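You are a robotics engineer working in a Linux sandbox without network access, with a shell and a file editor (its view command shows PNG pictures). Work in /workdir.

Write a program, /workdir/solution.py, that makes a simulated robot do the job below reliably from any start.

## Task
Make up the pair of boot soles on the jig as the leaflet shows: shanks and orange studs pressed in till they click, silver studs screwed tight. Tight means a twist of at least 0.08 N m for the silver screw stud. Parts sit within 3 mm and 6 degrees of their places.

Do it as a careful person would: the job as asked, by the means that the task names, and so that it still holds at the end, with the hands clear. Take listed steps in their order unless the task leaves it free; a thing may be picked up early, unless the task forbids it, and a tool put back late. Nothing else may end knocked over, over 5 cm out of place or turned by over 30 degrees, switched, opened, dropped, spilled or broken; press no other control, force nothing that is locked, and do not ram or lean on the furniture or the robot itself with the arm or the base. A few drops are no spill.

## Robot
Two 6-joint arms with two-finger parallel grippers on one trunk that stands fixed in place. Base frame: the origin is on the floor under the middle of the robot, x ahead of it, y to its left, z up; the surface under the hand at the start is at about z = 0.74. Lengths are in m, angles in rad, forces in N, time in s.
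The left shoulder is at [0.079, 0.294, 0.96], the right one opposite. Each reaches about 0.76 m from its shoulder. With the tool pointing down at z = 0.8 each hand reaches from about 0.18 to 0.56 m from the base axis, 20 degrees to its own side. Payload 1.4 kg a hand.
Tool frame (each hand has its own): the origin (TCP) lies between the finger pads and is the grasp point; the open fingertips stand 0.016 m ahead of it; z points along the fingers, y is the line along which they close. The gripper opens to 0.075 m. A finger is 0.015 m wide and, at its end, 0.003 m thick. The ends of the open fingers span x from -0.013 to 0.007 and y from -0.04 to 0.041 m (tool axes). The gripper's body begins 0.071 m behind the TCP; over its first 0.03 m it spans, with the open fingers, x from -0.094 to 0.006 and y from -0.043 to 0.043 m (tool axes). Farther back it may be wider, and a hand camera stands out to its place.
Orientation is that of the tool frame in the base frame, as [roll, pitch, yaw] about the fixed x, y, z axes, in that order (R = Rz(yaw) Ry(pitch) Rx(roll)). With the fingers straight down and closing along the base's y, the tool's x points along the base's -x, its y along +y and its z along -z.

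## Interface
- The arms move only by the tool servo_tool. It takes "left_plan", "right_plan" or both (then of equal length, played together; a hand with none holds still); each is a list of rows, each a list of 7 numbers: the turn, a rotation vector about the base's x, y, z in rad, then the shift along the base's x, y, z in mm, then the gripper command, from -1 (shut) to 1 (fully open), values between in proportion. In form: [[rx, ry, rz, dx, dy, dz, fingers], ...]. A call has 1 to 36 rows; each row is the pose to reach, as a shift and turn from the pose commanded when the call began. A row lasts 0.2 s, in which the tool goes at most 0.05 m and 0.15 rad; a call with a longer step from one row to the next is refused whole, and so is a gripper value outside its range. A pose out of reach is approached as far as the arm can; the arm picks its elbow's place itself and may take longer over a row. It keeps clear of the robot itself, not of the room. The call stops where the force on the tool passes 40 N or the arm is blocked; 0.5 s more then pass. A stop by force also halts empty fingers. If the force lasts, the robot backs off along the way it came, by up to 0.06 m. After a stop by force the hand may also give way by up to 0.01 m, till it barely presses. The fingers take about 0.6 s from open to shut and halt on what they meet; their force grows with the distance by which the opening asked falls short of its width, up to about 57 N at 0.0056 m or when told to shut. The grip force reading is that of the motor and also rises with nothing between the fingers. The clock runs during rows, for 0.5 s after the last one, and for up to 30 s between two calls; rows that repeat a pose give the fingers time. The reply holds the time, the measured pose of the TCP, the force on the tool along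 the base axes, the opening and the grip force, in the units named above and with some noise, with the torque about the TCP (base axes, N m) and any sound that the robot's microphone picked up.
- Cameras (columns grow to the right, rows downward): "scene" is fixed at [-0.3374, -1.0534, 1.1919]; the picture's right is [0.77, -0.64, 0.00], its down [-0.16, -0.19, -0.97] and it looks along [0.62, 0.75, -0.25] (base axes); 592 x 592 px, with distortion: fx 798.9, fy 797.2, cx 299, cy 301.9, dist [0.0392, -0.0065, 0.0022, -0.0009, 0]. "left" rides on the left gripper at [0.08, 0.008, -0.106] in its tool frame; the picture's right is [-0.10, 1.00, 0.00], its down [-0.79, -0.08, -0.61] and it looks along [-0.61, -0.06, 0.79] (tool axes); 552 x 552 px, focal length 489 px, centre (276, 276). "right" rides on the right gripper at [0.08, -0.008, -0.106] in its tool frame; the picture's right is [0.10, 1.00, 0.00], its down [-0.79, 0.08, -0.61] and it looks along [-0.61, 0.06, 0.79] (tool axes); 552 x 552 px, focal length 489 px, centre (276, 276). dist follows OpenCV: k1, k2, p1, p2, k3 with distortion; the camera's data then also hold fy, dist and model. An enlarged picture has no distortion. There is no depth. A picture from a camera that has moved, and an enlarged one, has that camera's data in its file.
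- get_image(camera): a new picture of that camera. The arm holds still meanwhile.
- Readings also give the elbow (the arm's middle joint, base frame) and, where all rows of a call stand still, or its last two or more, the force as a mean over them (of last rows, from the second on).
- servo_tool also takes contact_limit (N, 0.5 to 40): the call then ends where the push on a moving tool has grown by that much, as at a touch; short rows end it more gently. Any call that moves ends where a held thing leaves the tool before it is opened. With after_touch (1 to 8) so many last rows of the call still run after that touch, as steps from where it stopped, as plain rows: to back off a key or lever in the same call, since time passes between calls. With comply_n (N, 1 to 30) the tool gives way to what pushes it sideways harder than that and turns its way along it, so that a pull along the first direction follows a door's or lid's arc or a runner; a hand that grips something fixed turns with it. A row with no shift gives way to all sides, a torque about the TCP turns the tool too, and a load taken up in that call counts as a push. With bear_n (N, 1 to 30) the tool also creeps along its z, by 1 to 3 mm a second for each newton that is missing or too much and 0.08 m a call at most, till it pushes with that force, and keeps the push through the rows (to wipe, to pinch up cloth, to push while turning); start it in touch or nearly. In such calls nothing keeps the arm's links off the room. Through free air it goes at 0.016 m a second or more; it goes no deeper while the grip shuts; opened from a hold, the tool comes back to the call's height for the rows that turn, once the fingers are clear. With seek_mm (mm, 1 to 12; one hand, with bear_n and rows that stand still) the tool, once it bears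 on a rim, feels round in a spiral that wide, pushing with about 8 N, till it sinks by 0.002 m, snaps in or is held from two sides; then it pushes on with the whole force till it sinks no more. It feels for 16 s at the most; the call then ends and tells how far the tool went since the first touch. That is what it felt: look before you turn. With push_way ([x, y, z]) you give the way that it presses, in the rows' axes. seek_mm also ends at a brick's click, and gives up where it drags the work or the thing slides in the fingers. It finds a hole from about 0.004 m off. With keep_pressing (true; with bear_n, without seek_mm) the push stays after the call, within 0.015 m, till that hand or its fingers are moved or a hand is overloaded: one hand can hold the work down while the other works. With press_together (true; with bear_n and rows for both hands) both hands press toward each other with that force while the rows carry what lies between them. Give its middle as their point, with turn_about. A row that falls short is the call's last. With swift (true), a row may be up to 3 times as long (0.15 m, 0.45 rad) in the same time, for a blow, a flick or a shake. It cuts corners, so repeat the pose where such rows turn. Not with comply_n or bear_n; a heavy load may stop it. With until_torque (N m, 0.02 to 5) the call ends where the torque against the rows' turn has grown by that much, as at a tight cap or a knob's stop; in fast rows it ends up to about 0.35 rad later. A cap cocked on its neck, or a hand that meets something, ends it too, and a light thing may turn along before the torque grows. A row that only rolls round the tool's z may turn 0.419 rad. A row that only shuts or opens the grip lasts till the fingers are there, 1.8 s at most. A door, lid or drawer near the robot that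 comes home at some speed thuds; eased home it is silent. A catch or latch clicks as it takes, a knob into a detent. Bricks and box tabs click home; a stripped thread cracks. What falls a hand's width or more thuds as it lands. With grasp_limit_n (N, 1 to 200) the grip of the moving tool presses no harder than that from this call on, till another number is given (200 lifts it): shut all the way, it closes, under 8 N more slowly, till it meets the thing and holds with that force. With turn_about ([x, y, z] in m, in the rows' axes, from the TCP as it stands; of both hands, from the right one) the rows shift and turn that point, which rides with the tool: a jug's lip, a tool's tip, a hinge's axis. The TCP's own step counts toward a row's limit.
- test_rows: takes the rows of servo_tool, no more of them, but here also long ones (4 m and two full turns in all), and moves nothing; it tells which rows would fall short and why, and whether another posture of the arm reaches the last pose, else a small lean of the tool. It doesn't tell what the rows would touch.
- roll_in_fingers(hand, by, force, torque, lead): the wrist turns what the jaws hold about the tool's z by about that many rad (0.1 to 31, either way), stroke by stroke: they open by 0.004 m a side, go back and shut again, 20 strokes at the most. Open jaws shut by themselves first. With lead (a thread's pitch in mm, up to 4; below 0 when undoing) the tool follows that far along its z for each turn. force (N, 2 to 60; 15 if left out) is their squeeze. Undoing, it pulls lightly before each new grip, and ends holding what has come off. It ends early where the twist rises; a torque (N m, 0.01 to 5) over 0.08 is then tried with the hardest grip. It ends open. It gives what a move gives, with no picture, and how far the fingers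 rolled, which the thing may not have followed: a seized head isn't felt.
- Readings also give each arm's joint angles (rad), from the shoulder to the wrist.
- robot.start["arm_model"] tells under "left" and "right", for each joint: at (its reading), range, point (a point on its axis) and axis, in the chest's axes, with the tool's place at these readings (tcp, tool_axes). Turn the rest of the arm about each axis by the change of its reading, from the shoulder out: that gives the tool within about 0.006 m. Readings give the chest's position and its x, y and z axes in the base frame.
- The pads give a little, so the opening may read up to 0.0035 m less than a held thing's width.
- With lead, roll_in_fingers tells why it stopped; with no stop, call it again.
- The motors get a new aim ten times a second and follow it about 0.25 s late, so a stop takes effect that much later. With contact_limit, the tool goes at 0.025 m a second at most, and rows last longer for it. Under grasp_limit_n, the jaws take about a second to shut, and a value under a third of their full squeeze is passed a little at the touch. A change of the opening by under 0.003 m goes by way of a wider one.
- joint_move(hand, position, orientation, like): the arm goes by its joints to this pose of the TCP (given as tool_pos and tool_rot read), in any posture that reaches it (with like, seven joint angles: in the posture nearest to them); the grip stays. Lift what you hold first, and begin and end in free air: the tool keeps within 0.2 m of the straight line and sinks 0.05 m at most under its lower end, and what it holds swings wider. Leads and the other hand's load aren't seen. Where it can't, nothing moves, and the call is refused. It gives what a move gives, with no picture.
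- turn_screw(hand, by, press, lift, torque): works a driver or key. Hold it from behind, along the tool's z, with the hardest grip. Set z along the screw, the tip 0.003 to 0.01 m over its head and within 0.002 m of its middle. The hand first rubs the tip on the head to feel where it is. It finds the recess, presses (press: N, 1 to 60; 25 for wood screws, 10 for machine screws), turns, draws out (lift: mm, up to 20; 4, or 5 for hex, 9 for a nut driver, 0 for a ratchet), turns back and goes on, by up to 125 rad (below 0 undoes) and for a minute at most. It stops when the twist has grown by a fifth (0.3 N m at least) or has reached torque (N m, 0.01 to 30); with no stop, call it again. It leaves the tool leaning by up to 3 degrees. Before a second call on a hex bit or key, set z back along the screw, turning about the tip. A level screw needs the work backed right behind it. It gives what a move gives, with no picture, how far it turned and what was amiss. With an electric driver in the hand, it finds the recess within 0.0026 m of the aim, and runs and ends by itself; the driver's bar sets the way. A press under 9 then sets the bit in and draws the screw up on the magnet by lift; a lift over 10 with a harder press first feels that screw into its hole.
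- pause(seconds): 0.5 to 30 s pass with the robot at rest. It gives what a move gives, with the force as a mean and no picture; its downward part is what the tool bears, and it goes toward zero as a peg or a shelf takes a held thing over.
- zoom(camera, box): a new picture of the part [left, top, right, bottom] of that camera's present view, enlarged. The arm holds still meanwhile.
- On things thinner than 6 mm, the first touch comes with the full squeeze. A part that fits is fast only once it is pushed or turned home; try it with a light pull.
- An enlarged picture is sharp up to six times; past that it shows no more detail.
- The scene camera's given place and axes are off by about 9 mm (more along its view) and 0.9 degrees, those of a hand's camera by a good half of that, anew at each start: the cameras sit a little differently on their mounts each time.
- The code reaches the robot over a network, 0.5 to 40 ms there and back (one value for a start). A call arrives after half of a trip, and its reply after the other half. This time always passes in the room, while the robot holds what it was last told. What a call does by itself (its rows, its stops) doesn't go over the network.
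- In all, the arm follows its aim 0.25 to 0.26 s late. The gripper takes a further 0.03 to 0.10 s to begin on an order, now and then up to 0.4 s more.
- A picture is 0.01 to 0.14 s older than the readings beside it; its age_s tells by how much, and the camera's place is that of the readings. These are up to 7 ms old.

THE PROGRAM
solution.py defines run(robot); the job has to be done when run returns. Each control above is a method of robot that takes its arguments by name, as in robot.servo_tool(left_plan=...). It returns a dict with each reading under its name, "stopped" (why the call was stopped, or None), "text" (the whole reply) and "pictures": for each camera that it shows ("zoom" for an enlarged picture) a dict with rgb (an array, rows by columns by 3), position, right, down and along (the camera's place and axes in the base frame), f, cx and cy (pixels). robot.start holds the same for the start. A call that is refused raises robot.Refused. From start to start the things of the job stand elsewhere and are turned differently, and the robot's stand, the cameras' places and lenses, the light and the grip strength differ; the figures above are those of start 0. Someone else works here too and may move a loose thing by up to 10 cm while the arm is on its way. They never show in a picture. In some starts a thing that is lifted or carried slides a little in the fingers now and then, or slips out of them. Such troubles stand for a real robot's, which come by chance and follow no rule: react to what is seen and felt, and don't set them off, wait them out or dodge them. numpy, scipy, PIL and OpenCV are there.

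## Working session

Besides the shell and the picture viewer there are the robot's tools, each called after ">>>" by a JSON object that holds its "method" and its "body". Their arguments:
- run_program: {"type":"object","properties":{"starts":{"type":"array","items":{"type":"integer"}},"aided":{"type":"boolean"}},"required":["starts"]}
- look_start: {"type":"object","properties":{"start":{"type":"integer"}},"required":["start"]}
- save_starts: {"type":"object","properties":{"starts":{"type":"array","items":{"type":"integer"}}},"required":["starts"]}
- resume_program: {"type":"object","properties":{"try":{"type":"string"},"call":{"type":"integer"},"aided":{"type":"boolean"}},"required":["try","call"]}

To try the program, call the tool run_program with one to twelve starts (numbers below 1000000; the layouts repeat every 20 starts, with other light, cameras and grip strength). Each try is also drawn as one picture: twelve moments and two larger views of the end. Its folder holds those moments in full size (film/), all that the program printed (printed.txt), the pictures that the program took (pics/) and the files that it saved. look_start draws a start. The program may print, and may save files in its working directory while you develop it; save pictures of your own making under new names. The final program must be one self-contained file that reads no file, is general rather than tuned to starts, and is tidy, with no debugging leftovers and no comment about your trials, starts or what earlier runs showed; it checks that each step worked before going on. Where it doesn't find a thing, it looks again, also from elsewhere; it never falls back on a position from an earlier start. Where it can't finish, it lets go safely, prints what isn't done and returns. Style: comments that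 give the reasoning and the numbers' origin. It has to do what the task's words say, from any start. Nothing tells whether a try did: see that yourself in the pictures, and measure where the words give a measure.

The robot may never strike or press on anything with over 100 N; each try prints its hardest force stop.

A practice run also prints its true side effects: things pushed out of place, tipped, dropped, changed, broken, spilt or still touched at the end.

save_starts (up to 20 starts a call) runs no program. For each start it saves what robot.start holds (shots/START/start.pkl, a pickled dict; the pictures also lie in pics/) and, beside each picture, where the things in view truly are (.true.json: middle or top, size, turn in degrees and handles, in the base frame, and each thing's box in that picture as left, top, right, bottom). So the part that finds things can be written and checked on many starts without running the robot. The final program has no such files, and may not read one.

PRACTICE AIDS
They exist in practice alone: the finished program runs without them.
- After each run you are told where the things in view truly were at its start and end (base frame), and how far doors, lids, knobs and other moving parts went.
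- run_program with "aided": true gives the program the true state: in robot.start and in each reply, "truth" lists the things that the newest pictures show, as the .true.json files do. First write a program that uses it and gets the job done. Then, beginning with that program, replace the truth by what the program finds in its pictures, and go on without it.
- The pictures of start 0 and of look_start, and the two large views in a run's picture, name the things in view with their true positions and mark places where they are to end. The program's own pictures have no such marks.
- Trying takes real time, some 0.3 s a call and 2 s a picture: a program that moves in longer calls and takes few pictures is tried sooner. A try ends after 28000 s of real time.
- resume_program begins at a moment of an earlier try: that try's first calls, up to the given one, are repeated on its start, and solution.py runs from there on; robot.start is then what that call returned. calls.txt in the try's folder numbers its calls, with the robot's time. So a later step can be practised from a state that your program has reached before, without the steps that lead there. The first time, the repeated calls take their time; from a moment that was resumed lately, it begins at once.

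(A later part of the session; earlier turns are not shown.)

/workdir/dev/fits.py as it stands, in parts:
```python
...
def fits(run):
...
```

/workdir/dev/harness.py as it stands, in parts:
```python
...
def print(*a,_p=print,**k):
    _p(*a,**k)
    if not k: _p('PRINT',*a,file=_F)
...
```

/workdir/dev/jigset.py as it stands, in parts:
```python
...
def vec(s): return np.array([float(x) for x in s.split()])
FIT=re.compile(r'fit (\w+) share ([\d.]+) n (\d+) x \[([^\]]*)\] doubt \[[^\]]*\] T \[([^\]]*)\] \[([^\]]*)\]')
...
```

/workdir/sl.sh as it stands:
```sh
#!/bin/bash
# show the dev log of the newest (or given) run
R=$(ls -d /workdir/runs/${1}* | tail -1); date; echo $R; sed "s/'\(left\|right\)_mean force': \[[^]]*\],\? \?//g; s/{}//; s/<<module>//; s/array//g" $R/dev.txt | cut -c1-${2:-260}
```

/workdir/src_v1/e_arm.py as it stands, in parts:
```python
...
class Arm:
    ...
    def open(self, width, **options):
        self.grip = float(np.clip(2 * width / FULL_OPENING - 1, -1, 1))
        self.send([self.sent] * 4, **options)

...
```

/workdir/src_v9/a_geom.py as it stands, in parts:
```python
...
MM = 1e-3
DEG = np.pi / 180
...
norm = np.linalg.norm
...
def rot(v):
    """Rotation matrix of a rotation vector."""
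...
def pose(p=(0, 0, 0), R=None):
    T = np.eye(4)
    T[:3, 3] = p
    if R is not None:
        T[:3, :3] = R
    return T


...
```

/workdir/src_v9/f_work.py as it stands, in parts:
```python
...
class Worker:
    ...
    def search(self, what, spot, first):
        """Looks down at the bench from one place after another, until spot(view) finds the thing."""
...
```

```bash
cd /workdir; cat > /tmp/s2.py <<'E'
exec(open('dev/jigset.py').read())
sure={'clamp bar':.75,'shank':.75,'orange stud':.6,'silver stud':.6}
allf=[]
for r in sorted(glob.glob('runs/03[024]_start*')):
    L=open(r+'/dev.txt').read().split('\n');step=None
    for i,l in enumerate(L):
        if l.startswith('====='): step=int(l.split()[1]);name=' '.join(l.split()[3:-1])
        m=re.match(r"#\d+ pic (\d+) (\w+) \['see_work', '(\w+)'\]",l)
        if m and name in sure:
            j=i+1;fits=[]
            while L[j].startswith('   fit measure'):
                q=FIT.search(L[j]);fits.append(dict(share=float(q[2]),count=int(q[3]),x=vec(q[4]),T=pose(vec(q[5])*MM,rot(vec(q[6])*DEG))));j+=1
            if not fits: continue
            f=fits[0];guess=f['T'][:3,3]-f['T'][:3,:3]@f['x'][:3]*MM;best=f
            for g in fits[2::2]:
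                if g['count']>=1.3*best['count'] and g['share']>=.9*sure[name]: best=g
            d=pickle.load(open(r+'/v%03d.pkl'%int(m[1]),'rb'))
            s=guess-d['camera'][:3,3];s/=norm(s);sh=best['T'][:3,3]-guess
            allf.append((name,sh@s*1e3,norm(np.cross(sh,s))*1e3,best is f,f['share']))
            if best is not f or abs(sh@s)>3*MM: print(r[5:],step,name,m[1],m[3],'first %.2f/%d best %.2f/%d along %.1f lat %.1f'%(f['share'],f['count'],best['share'],best['count'],sh@s*1e3,norm(np.cross(sh,s))*1e3))
for n in sure:
    a=np.array([x[1:] for x in allf if x[0]==n]);print(n,len(a),np.percentile(a[:,0],[0,1,50,99,100]),np.percentile(a[:,3],[0,1,5,50]))
E
python3 /tmp/s2.py; ./sl.sh 034_start74 220 | awk '/===== 14/{p=1} /===== 15/{p=0} p' | grep -v "fit see_jig\|TEXT" | head -190
```

```text
030_start49 3 clamp bar 36 enter first 0.48/107 best 0.91/180 along 9.8 lat 2.8
030_start49 9 orange stud 104 enter first 0.53/23 best 0.68/30 along -0.9 lat 0.2
030_start49 10 orange stud 110 enter first 0.57/32 best 0.98/58 along 3.2 lat 0.6
030_start50 3 clamp bar 33 enter first 0.32/66 best 0.79/145 along 8.8 lat 3.4
030_start51 3 clamp bar 39 enter first 0.45/91 best 0.93/172 along 9.3 lat 2.7
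030_start51 9 orange stud 95 enter first 0.56/20 best 0.79/30 along -2.3 lat 0.3
030_start53 3 clamp bar 38 enter first 0.64/130 best 0.90/178 along 6.1 lat 1.2
030_start53 9 orange stud 86 enter first 0.46/17 best 0.68/27 along -1.0 lat 0.9
030_start55 3 clamp bar 38 enter first 0.71/146 best 0.71/146 along 3.4 lat 1.4
030_start55 13 orange stud 129 enter first 0.53/19 best 0.62/25 along -2.0 lat 0.3
030_start55 13 orange stud 130 enter first 0.57/23 best 0.71/30 along -5.2 lat 0.4
030_start56 3 clamp bar 37 enter first 0.29/65 best 0.78/165 along 6.8 lat 2.8
030_start56 12 orange stud 112 enter first 0.54/29 best 0.80/44 along -1.1 lat 0.7
030_start57 3 clamp bar 35 enter first 0.38/77 best 0.83/160 along 7.1 lat 2.3
030_start58 3 clamp bar 37 enter first 0.32/69 best 0.75/156 along 6.4 lat 2.1
030_start58 13 orange stud 122 enter first 0.53/25 best 0.69/33 along -4.1 lat 0.1
030_start59 3 clamp bar 38 enter first 0.48/102 best 0.93/181 along 7.3 lat 1.6
030_start61 3 clamp bar 39 enter first 0.44/81 best 0.92/159 along 7.6 lat 2.1
030_start68 3 clamp bar 40 enter first 0.35/77 best 0.80/164 along 7.3 lat 1.2
032_start60 3 clamp bar 33 enter first 0.41/86 best 0.96/183 along 9.7 lat 3.3
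032_start62 3 clamp bar 36 enter first 0.49/101 best 0.82/164 along 5.9 lat 1.9
032_start62 12 orange stud 109 enter first 0.59/30 best 0.78/39 along 0.1 lat 1.0
032_start62 13 orange stud 120 enter first 0.51/23 best 0.68/32 along -3.2 lat 0.8
032_start63 3 clamp bar 35 enter first 0.32/73 best 0.77/158 along 7.2 lat 1.9
032_start64 3 clamp bar 37 enter first 0.60/113 best 0.92/169 along 8.0 lat 0.2
032_start65 3 clamp bar 34 enter first 0.34/76 best 0.88/192 along 9.0 lat 4.0
032_start66 15 silver stud 158 enter first 0.54/34 best 0.84/53 along 7.7 lat 0.6
032_start67 3 clamp bar 33 enter first 0.53/122 best 0.88/200 along 7.6 lat 2.6
032_start69 3 clamp bar 41 enter first 0.54/105 best 0.85/199 along 7.1 lat 2.3
032_start69 8 orange stud 89 enter first 0.52/22 best 0.72/33 along 0.7 lat 1.1
032_start69 9 orange stud 100 feel first 0.54/22 best 0.72/34 along -2.4 lat 0.3
032_start70 3 clamp bar 32 enter first 0.50/114 best 0.88/196 along 7.5 lat 2.6
032_start71 3 clamp bar 42 enter first 0.38/73 best 0.89/159 along 7.6 lat 2.6
032_start71 7 orange stud 77 enter first 0.57/23 best 0.80/33 along -0.9 lat 0.4
032_start73 3 clamp bar 36 enter first 0.33/69 best 0.83/159 along 8.1 lat 2.8
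034_start74 14 silver stud 138 enter first 0.59/38 best 0.72/50 along -13.1 lat 7.2
034_start74 14 silver stud 147 enter first 0.49/34 best 0.58/45 along -4.3 lat 1.1
034_start74 14 silver stud 180 enter first 0.54/37 best 0.82/51 along 4.1 lat 7.1
034_start76 3 clamp bar 33 enter first 0.48/112 best 0.87/187 along 10.5 lat 3.3
034_start76 6 orange stud 59 enter first 0.54/30 best 0.73/41 along 6.4 lat 0.6
034_start76 6 orange stud 60 feel first 0.55/31 best 0.98/48 along 5.8 lat 0.1
034_start77 3 clamp bar 42 enter first 0.37/70 best 0.82/144 along 7.6 lat 2.8
034_start78 12 orange stud 113 enter first 0.59/27 best 0.80/37 along -1.1 lat 0.5
034_start79 3 clamp bar 37 enter first 0.49/110 best 0.90/182 along 8.8 lat 2.1
034_start79 10 orange stud 97 enter first 0.47/25 best 1.00/50 along 13.9 lat 0.1
034_start79 10 orange stud 98 enter first 0.58/32 best 1.00/55 along 14.1 lat 0.0
034_start79 10 orange stud 99 enter first 0.58/32 best 1.00/55 along 14.3 lat 0.1
034_start79 10 orange stud 106 enter first 0.58/32 best 0.98/48 along 14.6 lat 0.3
034_start80 3 clamp bar 32 enter first 0.27/55 best 0.87/169 along 7.5 lat 3.6
034_start80 6 orange stud 58 enter first 0.47/26 best 0.79/44 along 2.8 lat 0.6
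034_start80 9 orange stud 82 feel first 0.59/22 best 0.71/29 along -0.3 lat 0.3
034_start80 13 orange stud 114 feel first 0.53/19 best 0.69/29 along -2.3 lat 0.3
034_start81 3 clamp bar 36 enter first 0.63/139 best 0.92/203 along 5.7 lat 2.6
034_start82 3 clamp bar 38 enter first 0.47/104 best 0.87/173 along 6.7 lat 2.7
034_start82 9 orange stud 101 enter first 0.52/23 best 0.67/31 along -2.5 lat 0.3
034_start83 3 clamp bar 42 enter first 0.35/63 best 0.85/140 along 7.8 lat 2.0
034_start84 3 clamp bar 35 enter first 0.51/100 best 0.92/172 along 5.9 lat 1.9
034_start85 3 clamp bar 32 enter first 0.38/87 best 0.88/188 along 7.4 lat 3.4
clamp bar 212 [-0.361 -0.354  1.325  9.694 10.52 ] [0.27 0.32 0.38 0.8 ]
shank 318 [-0.453 -0.36   0.084  0.704  0.777] [0.7   0.763 0.86  0.94 ]
orange stud 1266 [-5.21  -0.874 -0.174  0.919 14.606] [0.46 0.53 0.61 0.83]
silver stud 672 [-13.106  -1.365  -0.355   1.104   7.702] [0.48 0.53 0.64 0.84]
===== 14 right silver stud 14:13:25
   PLAN silver stud turn 300 shift 0 [13.0 -0.0 -0.0]
#369 t=608.7  right go<take<once  (4, ([2.3, 0.1, 26.1])) -> [605.1 -61.6 803.9] F [-3.2, -1.6, -0.4] M [0.03, -0.04, 0.0] w 0.0276 0.0   1.8s
#370 t=612.8  right go<take<once  (17, ([-157.2, -280.3, -13.2])) -> [455.6 -342.5 804.0] F [1.6, -1.6, 0.4] M [0.01, 0.02, 0.02] w 0.0333 0.1   4.6s
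#371 pic 133 right ['see_loose', 'take'] 1.8s
   fit see_loose share 0.83 n 106 x [-1.5 -0.2 0.7 0.0 -0.1 -0.0 -0.2 0.5 0.1 0.1] doubt [0.7 0.1 0.8 0.3 0.3 1.2] T [439.1 -342.3 753.2] [0.0 -0.1 -3.0]
#372 t=615.2  right land<take<once  (9, ([0.3, 7.1, -25.0])) -> [449.5 -334.9 773.8] F [-1.3, 0.8, 0.4] M [-0.01, 0.0, 0.04] w 0.0333 0.0   2.7s
   LAND lead [-1.8 0.5 -2.5] [0.2 0.4 -0.1] off [-6.5 -0.3 -4.5] [0.1 1.1 0.1]
#373 pic 134 right ['see_loose', 'take'] 1.1s
   fit see_loose share 0.69 n 91 x [-0.2 0.0 0.1 -0.0 0.0 -0.2 -0.0 0.1 0.2 -0.1] doubt [0.7 0.1 0.6 0.3 0.3 1.2] T [438.9 -342.3 753.3] [0.0 -0.0 -3.2]
#374 t=616.5  right press<take<once  (3, ([-4.6, 0.8, -4.6])) -> [449.3 -334.9 773.3] F [-0.7, -0.2, 0.7] M [-0.02, -0.02, 0.04] w 0.0333 0.3   1.8s
   PRESS (2,)  moved [-0.2 -0.0 -0.4] [0.1 0.3 0.0]
#375 pic 135 right ['see_loose', 'take'] 1.1s
   fit see_loose share 0.68 n 89 x [0.8 0.0 0.0 -0.0 -0.0 0.0 -0.1 0.1 0.2 0.0] doubt [0.3 0.1 0.2 0.3 0.3 1.2] T [439.7 -342.3 752.2] [-0.0 -0.1 -3.2]
#376 t=619.2  right land<settle<take  (10, ([9.1, -1.1, 4.8])) -> [456.0 -335.5 774.7] F [3.7, -0.1, -1.2] M [-0.05, 0.05, -0.02] w 0.0333 0.0   3.3s
   LAND lead [-1.5 0.6 -1.6] [0.1 0.3 -0.0] off [-0.6 -0.1 -1.4] [0.3 0.2 -0.1]
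#377 t=621.8  right land<settle<take  (10, ([0.3, 0.0, 0.8])) -> [454.3 -334.1 774.5] F [-0.8, -0.3, 0.0] M [0.02, -0.02, 0.03] w 0.0333 0.0   3.0s
   LAND lead [-0.1 -0.0 -0.7] [0.0 0.2 -0.1] off [-2.4 1.0 -1.5] [0.0 0.3 0.2]
#378 t=624.4  right land<settle<take  (10, ([1.4, -0.7, 0.9])) -> [454.9 -334.8 776.6] F [-0.8, 0.7, 0.3] M [0.05, -0.02, 0.04] w 0.0333 0.1   2.7s
   LAND lead [0.9 -0.2 -1.0] [0.0 0.0 -0.3] off [-1.7 0.4 0.5] [0.1 0.3 0.2]
#379 t=626.9  right land<settle<take  (10, ([1.0, -0.3, -0.3])) -> [456.2 -334.3 775.9] F [-0.8, 0.0, 0.1] M [0.01, 0.01, 0.02] w 0.0333 0.2   2.7s
   LAND lead [1.2 -0.8 -0.9] [-0.1 0.0 -0.2] off [-0.5 1.0 -0.2] [0.1 0.0 -0.2]
#380 t=628.3  right jaws<take<once  (3, ([0.0, 0.0, 0.0])) -> [456.1 -334.9 776.0] F [-0.4, -0.2, 0.7] M [0.04, 0.03, 0.0] w 0.0141 53.8   2.0s
#381 t=635.5  right go<enter<once  (33, ([5.9, 314.6, 30.6])) -> [464.2 -22.3 806.5] F [-0.4, -0.9, 0.0] M [0.02, -0.02, -0.02] w 0.0141 53.8   11.9s
#382 pic 136 right ['see_work', 'enter'] 1.3s
   fit measure share 0.71 n 45 x [-0.4 -0.0 0.9 -0.1 0.0 0.0 0.1 0.0 0.0 0.1] doubt [0.7 0.2 0.6 0.4 0.3 0.4] T [453.3 -35.6 780.4] [-0.4 -0.3 125.1]
#383 t=638.0  right land<feel<enter  (9, ([0.7, 3.8, -11.0])) -> [465.5 -19.3 796.2] F [-0.9, -1.0, 0.2] M [-0.03, -0.02, 0.03] w 0.0141 53.8   4.3s
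   LAND lead [0.0 1.9 -1.3] [0.1 0.0 -0.1] off [0.0 -1.0 0.6] [-0.0 0.0 0.0]
#384 t=639.1  right press<feel<enter  (3, ([-3.7, -2.8, -7.3])) -> [464.2 -18.7 793.0] F [-1.5, -0.9, 1.3] M [0.0, 0.04, -0.01] w 0.0141 54.1   3.8s
   PRESS (2,)  moved [-0.8 1.1 -3.2] [-0.2 0.0 0.0]
#385 pic 137 right ['see_work', 'feel'] 1.4s
   fit measure share 0.67 n 42 x [-0.7 -0.2 0.5 -0.0 -0.0 -0.0 0.1 0.1 0.0 0.2] doubt [0.7 0.2 0.7 0.4 0.3 0.4] T [453.3 -32.3 766.8] [-0.1 0.1 124.9]
   MISS silver stud [[-3.3, -3.9, 6.8]] lean [-0.1 0.1 0.0] held [0.8 -0.1 20.2] tilt 13.0
#386 t=641.8  right land<enter<once  (10, ([3.4, 8.8, 6.5])) -> [465.3 -12.0 797.5] F [-1.1, -0.5, 0.2] M [-0.01, -0.03, 0.01] w 0.0141 55.2   4.9s
   LAND lead [-0.5 1.5 -2.6] [-0.0 0.2 -0.0] off [0.9 0.6 2.2] [0.2 -0.3 -0.2]
#387 pic 138 right ['see_work', 'enter'] 1.2s
   fit measure share 0.59 n 38 x [-0.7 0.0 0.6 -0.0 0.0 0.0 0.1 0.1 0.0 0.1] doubt [0.7 0.2 0.7 0.4 0.3 0.4] T [454.8 -25.8 771.3] [-0.4 -0.5 124.6]
   fit measure share 0.62 n 39 x [-2.5 -0.2 2.5 -0.0 -0.0 -0.0 0.0 0.1 0.0 -0.0] doubt [1.1 0.2 1.0 0.4 0.3 0.4] T [456.0 -27.3 773.1] [-0.4 -0.5 124.6]
   fit measure share 0.63 n 40 x [-0.2 -0.0 0.2 -0.0 -0.0 -0.0 -0.0 0.1 0.0 -0.0] doubt [1.0 0.2 0.9 0.4 0.3 0.4] T [456.2 -27.4 773.3] [-0.4 -0.5 124.6]
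   fit measure share 0.58 n 40 x [-9.2 0.1 -1.4 3.2 5.7 0.2 0.1 -0.2 0.0 0.1] doubt [1.3 0.5 1.4 2.3 1.6 2.8] T [459.6 -32.9 769.2] [-4.7 6.3 124.7]
   fit measure share 0.62 n 43 x [-1.6 0.5 1.0 2.5 1.9 -0.3 0.0 -0.1 0.0 0.1] doubt [1.3 0.5 1.2 2.1 1.6 2.8] T [460.1 -34.4 770.4] [-5.4 10.1 124.1]
   fit measure share 0.61 n 42 x [-11.6 0.1 1.5 3.9 4.6 0.9 0.1 -0.2 0.0 0.2] doubt [1.4 0.5 1.5 2.2 1.7 2.7] T [461.0 -34.9 772.1] [-3.1 6.4 125.4]
   fit measure share 0.70 n 48 x [-2.1 0.6 1.7 2.4 1.1 0.6 0.0 -0.1 0.0 0.2] doubt [1.1 0.4 1.1 2.1 1.6 2.9] T [461.8 -36.8 774.0] [-2.9 9.7 125.8]
   fit measure share 0.69 n 43 x [-3.7 -0.6 2.6 -3.4 -1.1 -3.0 0.0 0.1 0.0 -0.0] doubt [1.1 0.4 1.1 2.2 1.6 2.9] T [456.4 -27.0 773.3] [-1.0 -4.7 121.6]
   fit measure share 0.66 n 42 x [-0.3 -0.2 0.3 -0.9 0.2 -1.9 -0.0 0.1 0.0 -0.0] doubt [1.0 0.4 1.0 2.1 1.6 2.8] T [456.8 -27.1 773.5] [-1.7 -5.5 119.7]
   fit measure share 0.67 n 46 x [-11.5 -0.0 2.7 3.9 4.0 1.1 0.1 -0.2 0.0 0.2] doubt [1.1 0.5 1.2 2.2 1.6 2.7] T [461.6 -35.7 773.4] [-2.4 6.2 125.6]
   fit measure share 0.72 n 50 x [-1.7 0.5 1.3 2.1 1.2 1.0 0.0 -0.1 0.0 0.2] doubt [1.0 0.4 1.0 2.0 1.5 2.9] T [462.2 -37.3 774.8] [-2.5 9.3 126.5]
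#388 t=644.7  right land<enter<once  (10, ([-8.0, 9.8, -2.3])) -> [456.1 -3.0 795.0] F [-1.7, -0.8, 1.6] M [-0.05, 0.01, 0.04] w 0.0141 53.8   5.8s
   LAND lead [0.2 1.4 -3.2] [0.2 0.2 -0.1] off [-1.1 0.3 0.9] [-0.4 0.1 0.1]
#389 pic 139 right ['see_work', 'enter'] 1.2s
   fit measure share 0.54 n 37 x [-0.2 -0.1 0.4 -0.0 -0.0 0.0 0.0 -0.1 0.0 0.2] doubt [0.7 0.2 0.6 0.4 0.3 0.4] T [453.3 -26.7 769.8] [-0.2 0.3 125.0]
   fit measure share 0.54 n 37 x [-0.7 -0.1 0.8 -0.0 -0.0 0.0 -0.0 -0.1 0.0 0.2] doubt [1.1 0.2 0.9 0.4 0.3 0.4] T [453.6 -27.1 770.2] [-0.2 0.4 125.0]
   fit measure share 0.55 n 36 x [-0.1 -0.0 0.1 -0.0 -0.0 0.0 -0.0 -0.1 0.0 0.2] doubt [1.1 0.2 0.9 0.4 0.3 0.4] T [453.7 -27.2 770.3] [-0.2 0.3 125.0]
   fit measure share 0.61 n 42 x [-0.2 -0.5 0.6 -1.8 -1.4 -0.4 -0.0 -0.1 0.0 0.2] doubt [1.1 0.5 1.0 2.1 1.5 2.5] T [453.6 -26.4 770.1] [0.3 -2.4 124.6]
   fit measure share 0.62 n 43 x [-0.0 -0.2 0.1 -0.8 -0.2 -0.2 -0.0 -0.2 0.0 0.2] doubt [1.0 0.4 0.9 2.1 1.5 2.5] T [453.8 -26.3 770.1] [0.0 -3.4 124.3]
   fit measure share 0.61 n 42 x [-0.2 -0.5 0.6 -1.8 -1.4 -0.4 -0.0 -0.1 0.0 0.2] doubt [1.1 0.5 1.0 2.1 1.5 2.5] T [453.6 -26.4 770.1] [0.3 -2.4 124.6]
   fit measure share 0.62 n 43 x [-0.0 -0.2 0.1 -0.8 -0.2 -0.2 -0.0 -0.2 0.0 0.2] doubt [1.0 0.4 0.9 2.1 1.5 2.5] T [453.8 -26.3 770.1] [0.0 -3.4 124.3]
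   fit measure share 0.59 n 41 x [-1.2 -0.6 0.5 -2.2 -1.4 -1.0 -0.0 -0.1 0.0 0.2] doubt [1.1 0.5 1.0 2.1 1.5 2.5] T [453.7 -26.3 770.0] [0.0 -2.8 124.0]
   fit measure share 0.65 n 45 x [0.2 -0.1 0.0 -0.5 -0.7 -0.2 -0.0 -0.1 0.0 0.2] doubt [1.0 0.4 0.9 2.0 1.5 2.6] T [453.7 -26.0 770.0] [0.5 -3.8 123.7]
   fit measure share 0.61 n 42 x [0.9 -0.4 0.6 -1.4 -1.4 0.1 -0.0 -0.1 0.0 0.2] doubt [1.1 0.5 0.9 2.1 1.5 2.5] T [453.5 -26.4 770.0] [0.5 -2.0 125.1]
   fit measure share 0.62 n 43 x [0.0 -0.3 0.0 -1.0 -0.2 -1.0 -0.0 -0.1 0.0 0.2] doubt [1.0 0.4 0.9 2.1 1.5 2.6] T [453.7 -26.3 770.1] [0.3 -3.2 124.1]
   fit measure share 0.59 n 41 x [-2.2 -0.6 0.5 -2.0 -1.4 -0.7 -0.0 -0.1 0.0 0.2] doubt [1.1 0.5 1.0 2.1 1.5 2.6] T [453.6 -26.2 769.9] [0.2 -2.6 124.2]
   fit measure share 0.62 n 43 x [0.1 -0.2 0.1 -0.7 -0.7 -0.5 -0.0 -0.1 0.0 0.2] doubt [1.0 0.4 0.9 2.1 1.5 2.6] T [453.7 -26.0 770.0] [0.5 -3.7 123.7]
   fit measure share 0.41 n 36 x [-0.6 0.1 -2.3 3.4 2.5 -3.8 0.0 -0.0 0.0 -0.0] doubt [1.3 0.4 1.3 2.2 1.9 3.2] T [454.6 -28.9 767.1] [-1.0 5.4 121.1]
   fit measure share 0.41 n 36 x [0.2 0.0 -0.3 -0.0 1.1 -1.5 0.0 -0.0 -0.0 -0.0] doubt [1.3 0.4 1.2 2.2 1.9 3.3] T [454.5 -28.9 766.8] [-2.2 6.0 119.6]
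#390 t=647.7  right land<enter<once  (10, ([0.4, -0.4, -0.6])) -> [456.4 -3.8 795.2] F [-1.5, -2.0, 0.9] M [-0.04, 0.03, 0.01] w 0.0141 54.6   7.8s
   LAND lead [0.6 1.4 -3.8] [0.1 0.2 -0.2] off [-0.7 -0.1 1.0] [0.1 -0.0 0.1]
#391 pic 140 right ['see_work', 'enter'] 1.7s
   fit measure share 0.54 n 37 x [-0.1 -0.1 0.2 -0.0 -0.0 0.0 -0.1 -0.0 0.0 0.2] doubt [0.7 0.2 0.6 0.4 0.3 0.4] T [453.6 -27.1 769.8] [-0.0 -0.2 125.0]
   fit measure share 0.54 n 37 x [-0.6 -0.1 0.5 -0.0 -0.0 0.0 -0.1 -0.1 0.0 0.2] doubt [1.2 0.2 1.0 0.4 0.3 0.4] T [453.9 -27.5 770.2] [-0.0 -0.2 125.0]
   fit measure share 0.55 n 38 x [-0.3 0.0 0.3 -0.0 -0.0 0.0 -0.0 -0.1 0.0 0.2] doubt [1.1 0.2 0.9 0.4 0.3 0.4] T [454.0 -27.8 770.4] [0.0 -0.2 125.0]
   fit measure share 0.59 n 41 x [0.3 -0.7 0.3 -2.2 -2.3 -0.0 -0.0 -0.1 0.0 0.2] doubt [1.2 0.5 1.0 2.4 1.6 2.6] T [453.8 -26.4 769.9] [1.2 -3.9 124.9]
   fit measure share 0.60 n 41 x [0.2 -0.2 -0.0 -0.5 -0.5 -1.8 -0.0 -0.1 0.0 0.2] doubt [1.0 0.5 1.0 2.2 1.5 2.4] T [453.8 -26.2 769.9] [1.5 -4.7 123.1]
   fit measure share 0.31 n 39 x [-3.4 0.2 -8.2 -0.8 -5.4 -0.8 -0.0 0.0 -0.0 0.0] doubt [1.3 0.4 1.4 2.2 1.4 1.8] T [455.2 -29.8 761.4] [5.4 -4.0 124.1]
   fit measure share 0.28 n 36 x [0.5 -0.1 -0.6 -0.7 -0.4 -0.1 -0.0 -0.0 -0.0 0.0] doubt [1.1 0.3 1.4 2.1 1.4 1.8] T [455.0 -29.3 760.8] [5.4 -5.0 123.9]
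   fit measure share 0.62 n 42 x [0.2 -0.3 -0.3 -1.0 -3.1 0.7 -0.0 -0.1 0.0 0.2] doubt [1.2 0.5 1.0 2.3 1.5 2.5] T [453.0 -25.8 769.3] [2.8 -2.9 125.6]
   fit measure share 0.59 n 41 x [0.3 0.0 -0.2 0.0 -0.4 -0.7 -0.0 -0.1 0.0 0.2] doubt [1.0 0.5 1.0 2.2 1.5 2.4] T [452.7 -25.6 769.1] [3.3 -3.1 124.9]
   fit measure share 0.36 n 31 x [-0.5 0.1 -3.0 2.4 2.7 -3.9 0.0 -0.0 -0.0 -0.0] doubt [1.5 0.5 1.4 2.4 1.9 3.5] T [454.3 -28.5 766.7] [-1.5 4.0 121.1]
   fit measure share 0.39 n 33 x [1.6 0.1 -1.5 -1.4 1.0 -1.7 -0.0 -0.0 -0.1 -0.0] doubt [1.5 0.5 1.4 2.4 2.1 3.6] T [453.4 -27.2 765.1] [-3.5 3.1 119.4]
   fit measure share 0.60 n 41 x [-0.3 -0.2 -0.7 -0.7 -3.5 2.0 -0.0 -0.1 0.0 0.2] doubt [1.2 0.5 1.0 2.3 1.6 2.6] T [452.5 -25.4 768.9] [3.4 -2.8 126.9]
   fit measure share 0.62 n 42 x [-0.0 -0.0 0.0 0.1 -0.1 -1.2 -0.0 -0.1 0.0 0.2] doubt [1.0 0.4 1.0 2.1 1.5 2.3] T [452.6 -25.5 768.9] [3.6 -2.8 125.7]
   fit measure share 0.36 n 31 x [0.7 0.1 -3.1 3.2 2.8 -3.0 0.0 -0.0 -0.0 -0.1] doubt [1.4 0.5 1.4 2.3 2.0 3.3] T [454.2 -28.4 766.6] [-1.2 4.9 121.9]
   fit measure share 0.37 n 32 x [0.8 -0.1 -0.8 -1.6 1.0 -1.9 -0.0 -0.0 -0.0 0.0] doubt [1.5 0.5 1.4 2.4 2.1 3.6] T [453.9 -27.7 765.7] [-3.3 3.7 120.1]
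#392 t=651.0  right press<enter<once  (11, ([-4.9, -3.7, -7.8])) -> [456.4 -2.9 794.5] F [-1.5, -0.1, 3.3] M [-0.06, 0.02, 0.0] w 0.0141 54.6   11.9s
   PRESS (2,) {'stir': 1.5} moved [0.5 0.7 -0.7] [-0.0 0.2 -0.3]
#393 pic 141 right ['see_work', 'enter'] 1.2s
   MISS silver stud [[0.4, 0.2, 9.5]] lean [0.1 0.2 -0.1] held [13.8 0.1 12.7] tilt 19.3
#394 t=653.6  right land<feel<enter  (10, ([4.3, -1.3, 7.1])) -> [455.2 -8.1 794.9] F [-1.6, -2.0, 2.1] M [-0.03, 0.05, 0.0] w 0.0141 54.1   7.9s
   LAND lead [0.8 0.9 -4.2] [-0.0 0.2 0.1] off [-0.3 0.9 0.7] [0.3 0.0 -0.4]
#395 t=654.8  right press<feel<enter  (3, ([-4.9, -3.7, -7.7])) -> [455.5 -8.1 794.4] F [-1.1, -1.0, 3.0] M [-0.07, 0.05, 0.0] w 0.0141 53.7   4.1s
   PRESS (2,)  moved [0.2 -0.2 -0.4] [-0.2 0.2 0.1]
#396 pic 142 right ['see_work', 'feel'] 1.2s
   fit measure share 0.56 n 38 x [-0.1 0.1 0.1 -0.0 -0.0 0.0 -0.1 -0.1 0.0 0.3] doubt [0.8 0.2 0.6 0.4 0.3 0.4] T [452.3 -31.4 769.0] [0.3 -0.0 124.6]
   fit measure share 0.51 n 35 x [-0.3 0.1 0.2 -0.0 -0.0 0.0 -0.1 -0.1 0.0 0.3] doubt [1.2 0.2 1.0 0.4 0.3 0.4] T [452.4 -31.6 769.2] [0.3 -0.0 124.6]
   fit measure share 0.54 n 37 x [0.1 0.1 -0.1 -0.0 -0.0 0.0 -0.1 -0.2 0.0 0.3] doubt [1.2 0.2 1.0 0.4 0.3 0.4] T [452.3 -31.5 769.1] [0.3 -0.0 124.6]
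   fit measure share 0.47 n 38 x [-4.0 -1.2 1.7 1.4 2.2 -3.3 0.0 -0.1 -0.0 0.1] doubt [1.5 0.6 1.3 2.5 1.7 3.4] T [455.6 -33.9 770.6] [-1.3 2.8 121.3]
   fit measure share 0.49 n 39 x [-0.9 0.1 0.8 0.5 -0.5 -2.1 0.0 -0.0 -0.0 0.1] doubt [1.3 0.5 1.0 2.4 1.8 3.1] T [456.0 -34.6 771.5] [-0.6 2.9 119.2]
   fit measure share 0.47 n 38 x [-4.0 -1.2 1.7 1.4 2.2 -3.3 0.0 -0.1 -0.0 0.1] doubt [1.5 0.6 1.3 2.5 1.7 3.4] T [455.6 -33.9 770.6] [-1.3 2.8 121.3]
   fit measure share 0.49 n 39 x [-0.9 0.1 0.8 0.5 -0.5 -2.1 0.0 -0.0 -0.0 0.1] doubt [1.3 0.5 1.0 2.4 1.8 3.1] T [456.0 -34.6 771.5] [-0.6 2.9 119.2]
   fit measure share 0.46 n 36 x [-1.5 -1.3 -0.2 1.5 -2.5 -1.3 -0.0 -0.0 -0.0 0.1] doubt [1.6 0.5 1.4 2.4 1.8 3.2] T [453.6 -30.9 768.8] [3.8 0.3 123.3]
   fit measure share 0.49 n 39 x [-0.3 -0.4 0.6 -1.6 -1.2 -2.0 -0.0 -0.0 -0.0 0.1] doubt [1.2 0.4 1.1 2.1 1.5 3.0] T [454.2 -31.0 769.3] [4.1 -2.1 121.2]
   fit measure share 0.44 n 35 x [-3.0 -0.7 1.7 3.4 1.1 -5.1 0.0 -0.0 -0.0 0.0] doubt [1.5 0.6 1.4 2.7 1.9 3.1] T [455.2 -34.3 770.7] [1.0 4.3 119.4]
   fit measure share 0.51 n 40 x [-1.2 0.2 0.7 1.1 2.4 -1.4 0.0 -0.0 0.0 0.0] doubt [1.4 0.5 1.3 2.3 1.9 3.2] T [455.7 -35.5 771.4] [-1.0 6.9 118.0]
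   fit measure share 0.46 n 36 x [-2.1 -1.3 -0.7 1.4 -2.0 -1.0 -0.0 -0.1 -0.0 0.1] doubt [1.7 0.5 1.5 2.4 1.8 3.2] T [453.3 -30.5 768.2] [3.3 0.4 123.5]
   fit measure share 0.50 n 39 x [-0.9 -0.1 0.9 -0.1 -0.1 -0.6 -0.0 -0.1 0.0 0.1] doubt [1.3 0.5 1.3 2.3 1.7 3.0] T [454.0 -31.2 769.1] [3.4 0.3 122.9]
   fit measure share 0.41 n 32 x [-2.2 -1.0 2.0 2.1 0.8 -0.2 -0.0 0.0 -0.0 0.0] doubt [1.3 0.6 1.2 2.6 1.9 3.4] T [455.6 -34.3 770.9] [0.6 2.8 124.4]
   fit measure share 0.48 n 39 x [-0.2 -0.7 0.7 -2.2 -0.6 -3.3 -0.0 -0.0 -0.0 0.1] doubt [1.3 0.4 1.0 2.1 1.7 3.1] T [456.4 -34.1 771.6] [-0.1 0.1 121.2]
   MISS silver stud [[-3.2, -3.0, 9.7]] lean [0.1 0.2 -0.2] held [13.8 0.2 12.7] tilt 19.3
#397 t=657.8  right land<enter<once  (10, ([8.7, 4.7, 9.4])) -> [459.3 -6.5 795.0] F [-1.9, -2.3, 1.1] M [-0.02, 0.03, -0.01] w 0.0141 53.6   7.7s
   LAND lead [0.5 0.5 -3.4] [-0.1 0.1 -0.0] off [0.5 0.7 -1.3] [0.1 0.1 0.2]
#398 pic 143 right ['see_work', 'enter'] 1.4s
   fit measure share 0.48 n 33 x [0.1 0.1 -0.5 -0.0 -0.0 -0.0 -0.1 -0.1 0.0 0.0] doubt [0.8 0.2 0.7 0.4 0.3 0.4] T [454.4 -27.1 766.4] [0.2 -0.2 124.9]
   fit measure share 0.45 n 33 x [-1.8 1.4 0.8 -0.0 0.0 -0.0 0.0 -0.1 0.0 0.1] doubt [1.4 0.2 1.2 0.4 0.3 0.4] T [454.4 -29.4 767.7] [0.2 -0.2 124.9]
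   fit measure share 0.52 n 39 x [-1.3 0.2 1.2 -0.0 0.0 0.0 0.0 -0.1 0.0 0.1] doubt [1.3 0.2 1.1 0.4 0.3 0.4] T [455.0 -30.6 768.9] [0.1 -0.2 125.0]
   fit measure share 0.46 n 35 x [0.8 1.1 -1.8 0.7 0.6 -1.2 0.0 -0.0 0.0 -0.0] doubt [1.4 0.5 1.2 2.3 1.8 3.1] T [453.2 -27.2 765.1] [-0.1 0.9 123.8]
   fit measure share 0.45 n 34 x [0.8 -0.0 -0.8 -0.6 -0.0 -0.3 -0.0 0.0 0.0 -0.0] doubt [1.3 0.5 1.2 2.3 1.8 3.1] T [452.8 -26.5 764.3] [-0.4 0.2 123.5]
   fit measure share 0.46 n 35 x [0.8 1.1 -1.8 0.7 0.6 -1.2 0.0 -0.0 0.0 -0.0] doubt [1.4 0.5 1.2 2.3 1.8 3.1] T [453.2 -27.2 765.1] [-0.1 0.9 123.8]
   fit measure share 0.45 n 34 x [0.8 -0.0 -0.8 -0.6 -0.0 -0.3 -0.0 0.0 0.0 -0.0] doubt [1.3 0.5 1.2 2.3 1.8 3.1] T [452.8 -26.5 764.3] [-0.4 0.2 123.5]
   fit measure share 0.43 n 33 x [0.1 1.0 -2.1 -0.1 -0.4 -1.5 -0.0 -0.0 0.0 -0.0] doubt [1.5 0.5 1.4 2.2 1.8 3.1] T [453.1 -26.8 764.8] [0.6 -0.4 123.5]
   fit measure share 0.45 n 34 x [0.7 -0.1 -0.7 -0.4 0.6 -1.0 -0.0 0.0 0.0 -0.0] doubt [1.4 0.5 1.3 2.3 1.9 3.2] T [452.7 -26.1 764.1] [-0.2 -0.5 122.5]
   fit measure share 0.47 n 36 x [2.6 1.1 -2.4 0.6 -0.3 -1.8 -0.0 0.0 0.0 -0.1] doubt [1.4 0.5 1.3 2.2 1.8 3.1] T [452.8 -26.5 764.5] [0.8 0.3 123.2]
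   fit measure share 0.49 n 38 x [-0.5 -0.1 0.4 -1.1 1.0 -0.8 0.0 -0.1 0.0 0.1] doubt [1.2 0.5 1.1 2.3 1.8 3.0] T [453.2 -26.9 764.9] [-0.9 -0.3 122.4]
   fit measure share 0.48 n 35 x [-0.0 0.9 -2.4 2.1 -4.7 -0.9 -0.0 -0.0 0.0 0.0] doubt [1.5 0.5 1.5 2.3 1.8 2.9] T [452.6 -25.9 764.5] [6.5 -0.5 124.0]
   fit measure share 0.45 n 37 x [-0.0 -0.1 0.4 2.7 -2.5 -0.8 -0.0 -0.0 0.0 0.0] doubt [1.3 0.3 1.5 1.6 1.8 2.5] T [452.6 -25.9 764.9] [10.8 1.0 123.0]
   fit measure share 0.44 n 54 x [-1.2 1.4 -4.8 4.0 -5.0 1.2 -0.0 0.0 0.0 -0.0] doubt [1.0 0.2 1.0 1.0 1.4 1.7] T [455.4 -30.7 762.2] [7.9 1.4 126.0]
   fit measure share 0.46 n 56 x [0.2 0.0 -0.1 0.6 -0.4 -0.6 -0.0 -0.0 0.0 -0.0] doubt [0.9 0.2 1.0 1.1 1.4 1.7] T [455.2 -30.6 762.1] [8.7 1.9 125.3]
#399 t=661.0  right press<enter<once  (11, ([-4.8, -3.7, -7.8])) -> [460.0 -6.4 794.6] F [0.8, -0.9, 3.8] M [-0.03, 0.04, -0.04] w 0.0141 53.4   12.4s
   PRESS (2,) {'stir': 1.5} moved [0.6 -0.3 -0.3] [-0.2 0.2 -0.3]
#400 pic 144 right ['see_work', 'enter'] 1.2s
   MISS silver stud [[1.4, -1.2, 7.0]] lean [-0.0 0.2 -0.1] held [12.1 0.6 16.2] tilt 19.2
#401 t=663.7  right land<enter<once  (10, ([2.8, 6.6, 9.1])) -> [458.5 -3.3 795.6] F [-0.1, -0.3, 0.7] M [0.01, 0.02, 0.0] w 0.0141 54.4   6.3s
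   LAND lead [-0.3 0.6 -2.7] [-0.3 0.2 -0.2] off [1.3 -0.1 -1.3] [0.3 -0.1 0.2]
#402 pic 145 right ['see_work', 'enter'] 1.0s
   fit measure share 0.59 n 41 x [-0.0 0.0 0.6 -0.0 -0.0 0.0 -0.0 -0.1 0.0 0.3] doubt [0.8 0.2 0.7 0.4 0.3 0.4] T [454.0 -24.2 767.7] [0.1 -0.5 125.1]
   fit measure share 0.59 n 40 x [-2.1 0.2 2.4 -0.0 -0.0 0.0 -0.1 -0.0 0.0 0.2] doubt [1.1 0.2 1.0 0.4 0.3 0.4] T [455.1 -26.1 769.6] [0.1 -0.5 125.1]
   fit measure share 0.56 n 38 x [-0.3 0.0 0.3 -0.0 -0.0 0.0 -0.1 -0.1 0.0 0.2] doubt [1.1 0.2 0.9 0.4 0.3 0.4] T [455.3 -26.3 769.9] [0.1 -0.5 125.1]
   fit measure share 0.67 n 45 x [-2.4 -0.4 2.8 -2.4 -0.8 0.5 0.0 -0.2 0.0 0.2] doubt [1.1 0.4 1.0 2.1 1.4 2.2] T [455.7 -26.0 770.0] [-0.3 -3.5 125.5]
   fit measure share 0.68 n 47 x [-0.3 -0.0 0.3 -0.7 -0.0 0.4 0.0 -0.2 0.0 0.2] doubt [1.0 0.4 0.9 2.0 1.4 2.2] T [455.9 -26.2 770.2] [-0.7 -4.3 125.9]
   fit measure share 0.67 n 45 x [-2.4 -0.4 2.8 -2.4 -0.8 0.5 0.0 -0.2 0.0 0.2] doubt [1.1 0.4 1.0 2.1 1.4 2.2] T [455.7 -26.0 770.0] [-0.3 -3.5 125.5]
   fit measure share 0.68 n 47 x [-0.3 -0.0 0.3 -0.7 -0.0 0.4 0.0 -0.2 0.0 0.2] doubt [1.0 0.4 0.9 2.0 1.4 2.2] T [455.9 -26.2 770.2] [-0.7 -4.3 125.9]
   fit measure share 0.67 n 46 x [-3.4 -0.4 2.8 -2.1 -0.9 0.1 0.0 -0.2 0.0 0.2] doubt [1.1 0.4 1.0 2.0 1.4 2.3] T [455.7 -25.9 769.9] [-0.1 -3.2 125.2]
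   fit measure share 0.67 n 46 x [-0.5 -0.1 0.4 -1.1 0.2 0.4 0.0 -0.2 0.0 0.2] doubt [1.0 0.4 0.9 2.1 1.4 2.3] T [456.1 -26.3 770.3] [-0.9 -4.4 125.5]
   fit measure share 0.39 n 34 x [-0.7 1.2 -2.3 8.1 1.9 -8.8 -0.0 -0.0 -0.0 0.0] doubt [1.4 0.4 1.3 2.1 2.1 3.3] T [454.0 -26.5 764.9] [2.5 9.3 116.1]
   fit measure share 0.44 n 38 x [-0.6 0.0 0.4 0.1 1.1 -4.9 0.0 -0.0 -0.0 0.0] doubt [1.4 0.4 1.3 2.1 2.1 2.9] T [454.2 -27.0 765.3] [1.0 10.0 111.3]
   fit measure share 0.68 n 47 x [-4.5 -0.4 2.8 -2.6 -0.8 0.5 0.0 -0.2 0.0 0.2] doubt [1.1 0.5 1.0 2.1 1.4 2.3] T [455.7 -25.9 769.9] [-0.5 -3.7 125.6]
   fit measure share 0.68 n 47 x [-0.3 0.0 0.3 0.1 -0.2 -0.3 -0.0 -0.2 0.0 0.2] doubt [1.0 0.4 0.9 2.0 1.4 2.2] T [455.9 -26.2 770.2] [-0.2 -3.7 125.2]
   fit measure share 0.34 n 30 x [-1.2 0.9 -1.3 6.4 3.2 -4.4 0.0 -0.0 -0.0 0.0] doubt [1.4 0.5 1.3 2.4 2.0 3.4] T [455.1 -27.5 765.8] [0.2 8.2 120.5]
   fit measure share 0.41 n 36 x [0.3 0.6 -0.1 3.2 0.4 -6.3 0.0 0.0 -0.0 -0.0] doubt [1.5 0.4 1.3 2.0 2.1 3.0] T [454.4 -27.6 765.8] [1.2 11.6 114.0]
#403 t=666.7  right land<enter<once  (10, ([-0.4, -0.7, 0.7])) -> [456.6 -4.1 795.5] F [-1.6, -1.1, 0.2] M [0.01, 0.04, -0.01] w 0.0141 54.2   4.4s
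   LAND lead [0.2 0.1 -2.0] [-0.3 0.0 -0.0] off [-0.8 0.7 -1.1] [0.0 0.3 -0.2]
#404 pic 146 right ['see_work', 'enter'] 1.1s
   fit measure share 0.52 n 36 x [-0.3 -0.1 0.3 -0.0 -0.0 0.0 -0.0 -0.0 0.0 0.3] doubt [0.8 0.2 0.7 0.4 0.3 0.4] T [452.0 -25.2 767.8] [0.5 0.1 124.7]
   fit measure share 0.54 n 37 x [-2.9 -0.1 2.5 -0.0 -0.0 0.0 -0.1 -0.0 0.0 0.2] doubt [1.2 0.2 1.0 0.4 0.3 0.4] T [453.5 -27.3 770.0] [0.4 0.1 124.7]
   fit measure share 0.57 n 39 x [-0.7 0.1 0.6 -0.0 -0.0 0.0 -0.0 -0.1 0.0 0.2] doubt [1.1 0.2 0.9 0.4 0.3 0.4] T [453.9 -27.9 770.6] [0.5 0.0 124.7]
   fit measure share 0.60 n 40 x [-2.6 -0.8 2.7 -3.3 -1.6 -0.1 0.0 -0.1 0.0 0.2] doubt [1.1 0.4 1.0 2.1 1.5 2.7] T [454.0 -26.7 770.1] [0.3 -4.3 124.5]
   fit measure share 0.66 n 44 x [0.4 -0.6 -0.1 -2.5 -1.1 -0.7 -0.0 -0.1 0.0 0.2] doubt [1.0 0.4 1.0 2.1 1.4 2.3] T [454.2 -26.0 770.1] [0.1 -7.6 123.7]
   fit measure share 0.60 n 40 x [-2.6 -0.8 2.7 -3.3 -1.6 -0.1 0.0 -0.1 0.0 0.2] doubt [1.1 0.4 1.0 2.1 1.5 2.7] T [454.0 -26.7 770.1] [0.3 -4.3 124.5]
   fit measure share 0.66 n 44 x [0.4 -0.6 -0.1 -2.5 -1.1 -0.7 -0.0 -0.1 0.0 0.2] doubt [1.0 0.4 1.0 2.1 1.4 2.3] T [454.2 -26.0 770.1] [0.1 -7.6 123.7]
   fit measure share 0.66 n 45 x [-3.5 -1.0 2.6 -4.2 -1.9 -0.0 0.0 -0.1 0.0 0.2] doubt [1.1 0.4 1.0 2.1 1.4 2.4] T [454.0 -26.4 770.0] [0.1 -5.5 124.6]
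   fit measure share 0.63 n 43 x [0.5 -0.4 -0.1 -1.7 -1.2 -0.9 -0.0 -0.2 0.0 0.2] doubt [1.1 0.4 1.0 2.0 1.5 2.7] T [454.1 -25.7 770.0] [0.5 -8.0 123.6]
   fit measure share 0.35 n 29 x [-1.5 0.1 -2.1 -0.2 2.6 -3.2 0.0 -0.0 -0.0 -0.0] doubt [1.5 0.5 1.5 2.5 2.1 3.6] T [453.2 -27.2 765.4] [-2.5 1.4 121.5]
   fit measure share 0.39 n 36 x [-0.0 -0.3 -0.0 -2.0 0.6 -3.2 0.0 -0.0 0.0 -0.0] doubt [1.4 0.2 1.3 1.3 2.1 2.6] T [453.5 -27.0 765.4] [-4.3 -0.4 118.3]
   fit measure share 0.62 n 43 x [-3.3 -0.6 1.7 -2.5 -2.8 0.0 -0.0 -0.1 0.0 0.2] doubt [1.2 0.5 1.0 2.3 1.6 2.7] T [453.0 -25.5 769.2] [2.0 -4.1 124.6]
   fit measure share 0.63 n 43 x [-0.7 -0.7 0.7 -3.1 -0.3 -0.7 -0.0 -0.2 0.0 0.2] doubt [1.0 0.4 1.0 2.1 1.5 2.3] T [454.0 -25.7 769.9] [0.6 -7.6 123.8]
   fit measure share 0.25 n 23 x [-1.2 0.2 -2.9 0.5 2.2 -0.5 0.0 0.0 -0.0 -0.0] doubt [2.4 0.6 1.7 2.8 3.8 4.4] T [453.5 -27.9 764.6] [-1.7 2.0 124.2]
   fit measure share 0.27 n 24 x [1.6 -0.2 -0.1 1.4 -1.2 -1.2 -0.0 -0.0 -0.0 0.1] doubt [1.7 0.5 1.6 2.4 2.3 4.0] T [452.7 -26.5 764.5] [0.4 2.8 123.0]
#405 t=669.8  right land<enter<once  (10, ([0.6, -0.0, 0.8])) -> [457.5 -4.0 796.8] F [-0.9, -0.5, 0.5] M [0.03, 0.03, -0.01] w 0.014 54.3   4.3s
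   LAND lead [0.1 -0.0 -2.0] [-0.4 -0.1 0.0] off [0.1 0.3 0.0] [0.1 0.2 -0.1]
#406 pic 147 right ['see_work', 'enter'] 1.1s
   fit measure share 0.49 n 34 x [-0.4 0.1 0.2 -0.0 -0.0 -0.0 0.0 -0.1 0.0 0.3] doubt [0.8 0.2 0.7 0.4 0.3 0.4] T [453.0 -25.2 769.0] [0.3 -0.0 124.8]
   fit measure share 0.59 n 40 x [-3.5 0.3 2.9 -0.0 -0.0 0.0 0.0 -0.2 0.0 0.3] doubt [1.1 0.2 0.9 0.4 0.3 0.4] T [454.5 -27.8 771.7] [0.3 -0.1 124.8]
   fit measure share 0.60 n 40 x [-0.1 -0.0 0.1 -0.0 -0.0 0.0 -0.0 -0.2 0.0 0.2] doubt [1.1 0.2 0.9 0.4 0.3 0.4] T [454.6 -27.9 771.9] [0.3 -0.1 124.8]
   fit measure share 0.57 n 39 x [-1.6 -0.1 1.8 -1.6 -1.9 0.1 -0.0 -0.1 0.0 0.2] doubt [1.2 0.5 1.0 2.4 1.6 2.7] T [453.8 -26.0 770.6] [1.5 -2.9 124.8]
   fit measure share 0.60 n 41 x [-0.9 0.2 0.7 0.1 -0.0 -1.4 0.0 -0.2 0.0 0.2] doubt [1.1 0.5 1.0 2.5 1.7 2.9] T [454.2 -26.9 771.3] [1.6 -2.7 123.4]
   fit measure share 0.57 n 39 x [-1.6 -0.1 1.8 -1.6 -1.9 0.1 -0.0 -0.1 0.0 0.2] doubt [1.2 0.5 1.0 2.4 1.6 2.7] T [453.8 -26.0 770.6] [1.5 -2.9 124.8]
   fit measure share 0.60 n 41 x [-0.9 0.2 0.7 0.1 -0.0 -1.4 0.0 -0.2 0.0 0.2] doubt [1.1 0.5 1.0 2.5 1.7 2.9] T [454.2 -26.9 771.3] [1.6 -2.7 123.4]
   fit measure share 0.61 n 41 x [-3.6 -0.9 2.5 -5.2 -1.3 -0.9 0.0 -0.1 0.0 0.2] doubt [1.1 0.5 1.0 2.3 1.5 2.5] T [455.0 -26.3 771.3] [-1.2 -6.5 123.8]
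   fit measure share 0.58 n 45 x [-0.7 -0.0 0.6 -0.3 0.1 -0.6 0.0 -0.2 0.0 0.2] doubt [1.0 0.3 0.9 1.6 1.5 2.6] T [455.4 -26.9 771.8] [-1.5 -6.7 123.1]
   fit measure share 0.38 n 34 x [-2.8 0.8 -1.9 5.4 2.9 -3.7 0.0 0.0 -0.1 -0.0] doubt [1.4 0.4 1.4 2.1 1.9 3.0] T [454.3 -28.5 766.9] [0.2 7.5 120.9]
   fit measure share 0.35 n 31 x [-0.3 0.2 0.1 0.4 1.5 -1.2 0.0 -0.0 -0.0 0.0] doubt [1.4 0.4 1.2 2.0 1.9 3.1] T [454.2 -28.8 767.0] [-1.2 8.8 119.7]
   fit measure share 0.60 n 41 x [-4.7 -0.5 2.4 -3.0 -1.0 -0.6 0.0 -0.2 0.0 0.3] doubt [1.1 0.5 1.0 2.5 1.5 2.5] T [454.7 -26.6 771.2] [-0.3 -3.8 124.2]
   fit measure share 0.59 n 40 x [-0.2 0.1 0.4 -0.6 -1.3 -2.6 -0.0 -0.2 0.0 0.2] doubt [1.0 0.5 0.9 2.3 1.6 2.8] T [454.7 -26.8 771.6] [0.9 -5.2 121.5]
   fit measure share 0.39 n 35 x [-1.8 0.9 -1.7 5.0 3.0 -4.6 0.0 -0.0 -0.1 -0.0] doubt [1.5 0.4 1.5 2.1 2.0 3.1] T [454.3 -28.6 767.1] [-0.1 7.1 120.0]
   fit measure share 0.35 n 31 x [-0.1 0.1 -0.1 0.5 1.4 -0.8 0.0 -0.0 -0.0 0.0] doubt [1.4 0.4 1.2 2.0 2.0 3.2] T [454.3 -28.8 767.0] [-1.3 8.5 119.3]
#407 t=673.0  right press<enter<once  (11, ([-4.8, -3.8, -7.8])) -> [458.1 -3.9 794.7] F [-0.3, 0.1, 2.5] M [0.02, 0.02, -0.05] w 0.014 54.0   11.1s
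   PRESS (2,) {'stir': 1.5} moved [0.5 -0.3 -2.1] [-0.2 -0.4 0.1]
#408 pic 148 right ['see_work', 'enter'] 1.2s
   MISS silver stud [[2.8, 2.3, 7.3]] lean [4.1 -4.0 -1.4] held [11.7 -0.6 16.0] tilt 18.9
#409 t=675.6  right land<enter<once  (10, ([7.7, -0.0, 6.3])) -> [459.0 -7.0 794.7] F [-2.4, -1.8, 0.6] M [0.04, 0.01, 0.03] w 0.014 54.5   5.3s
   LAND lead [0.5 -0.9 -1.7] [-0.3 -0.0 -0.1] off [-0.7 1.5 -0.5] [-0.1 -0.1 0.3]
```

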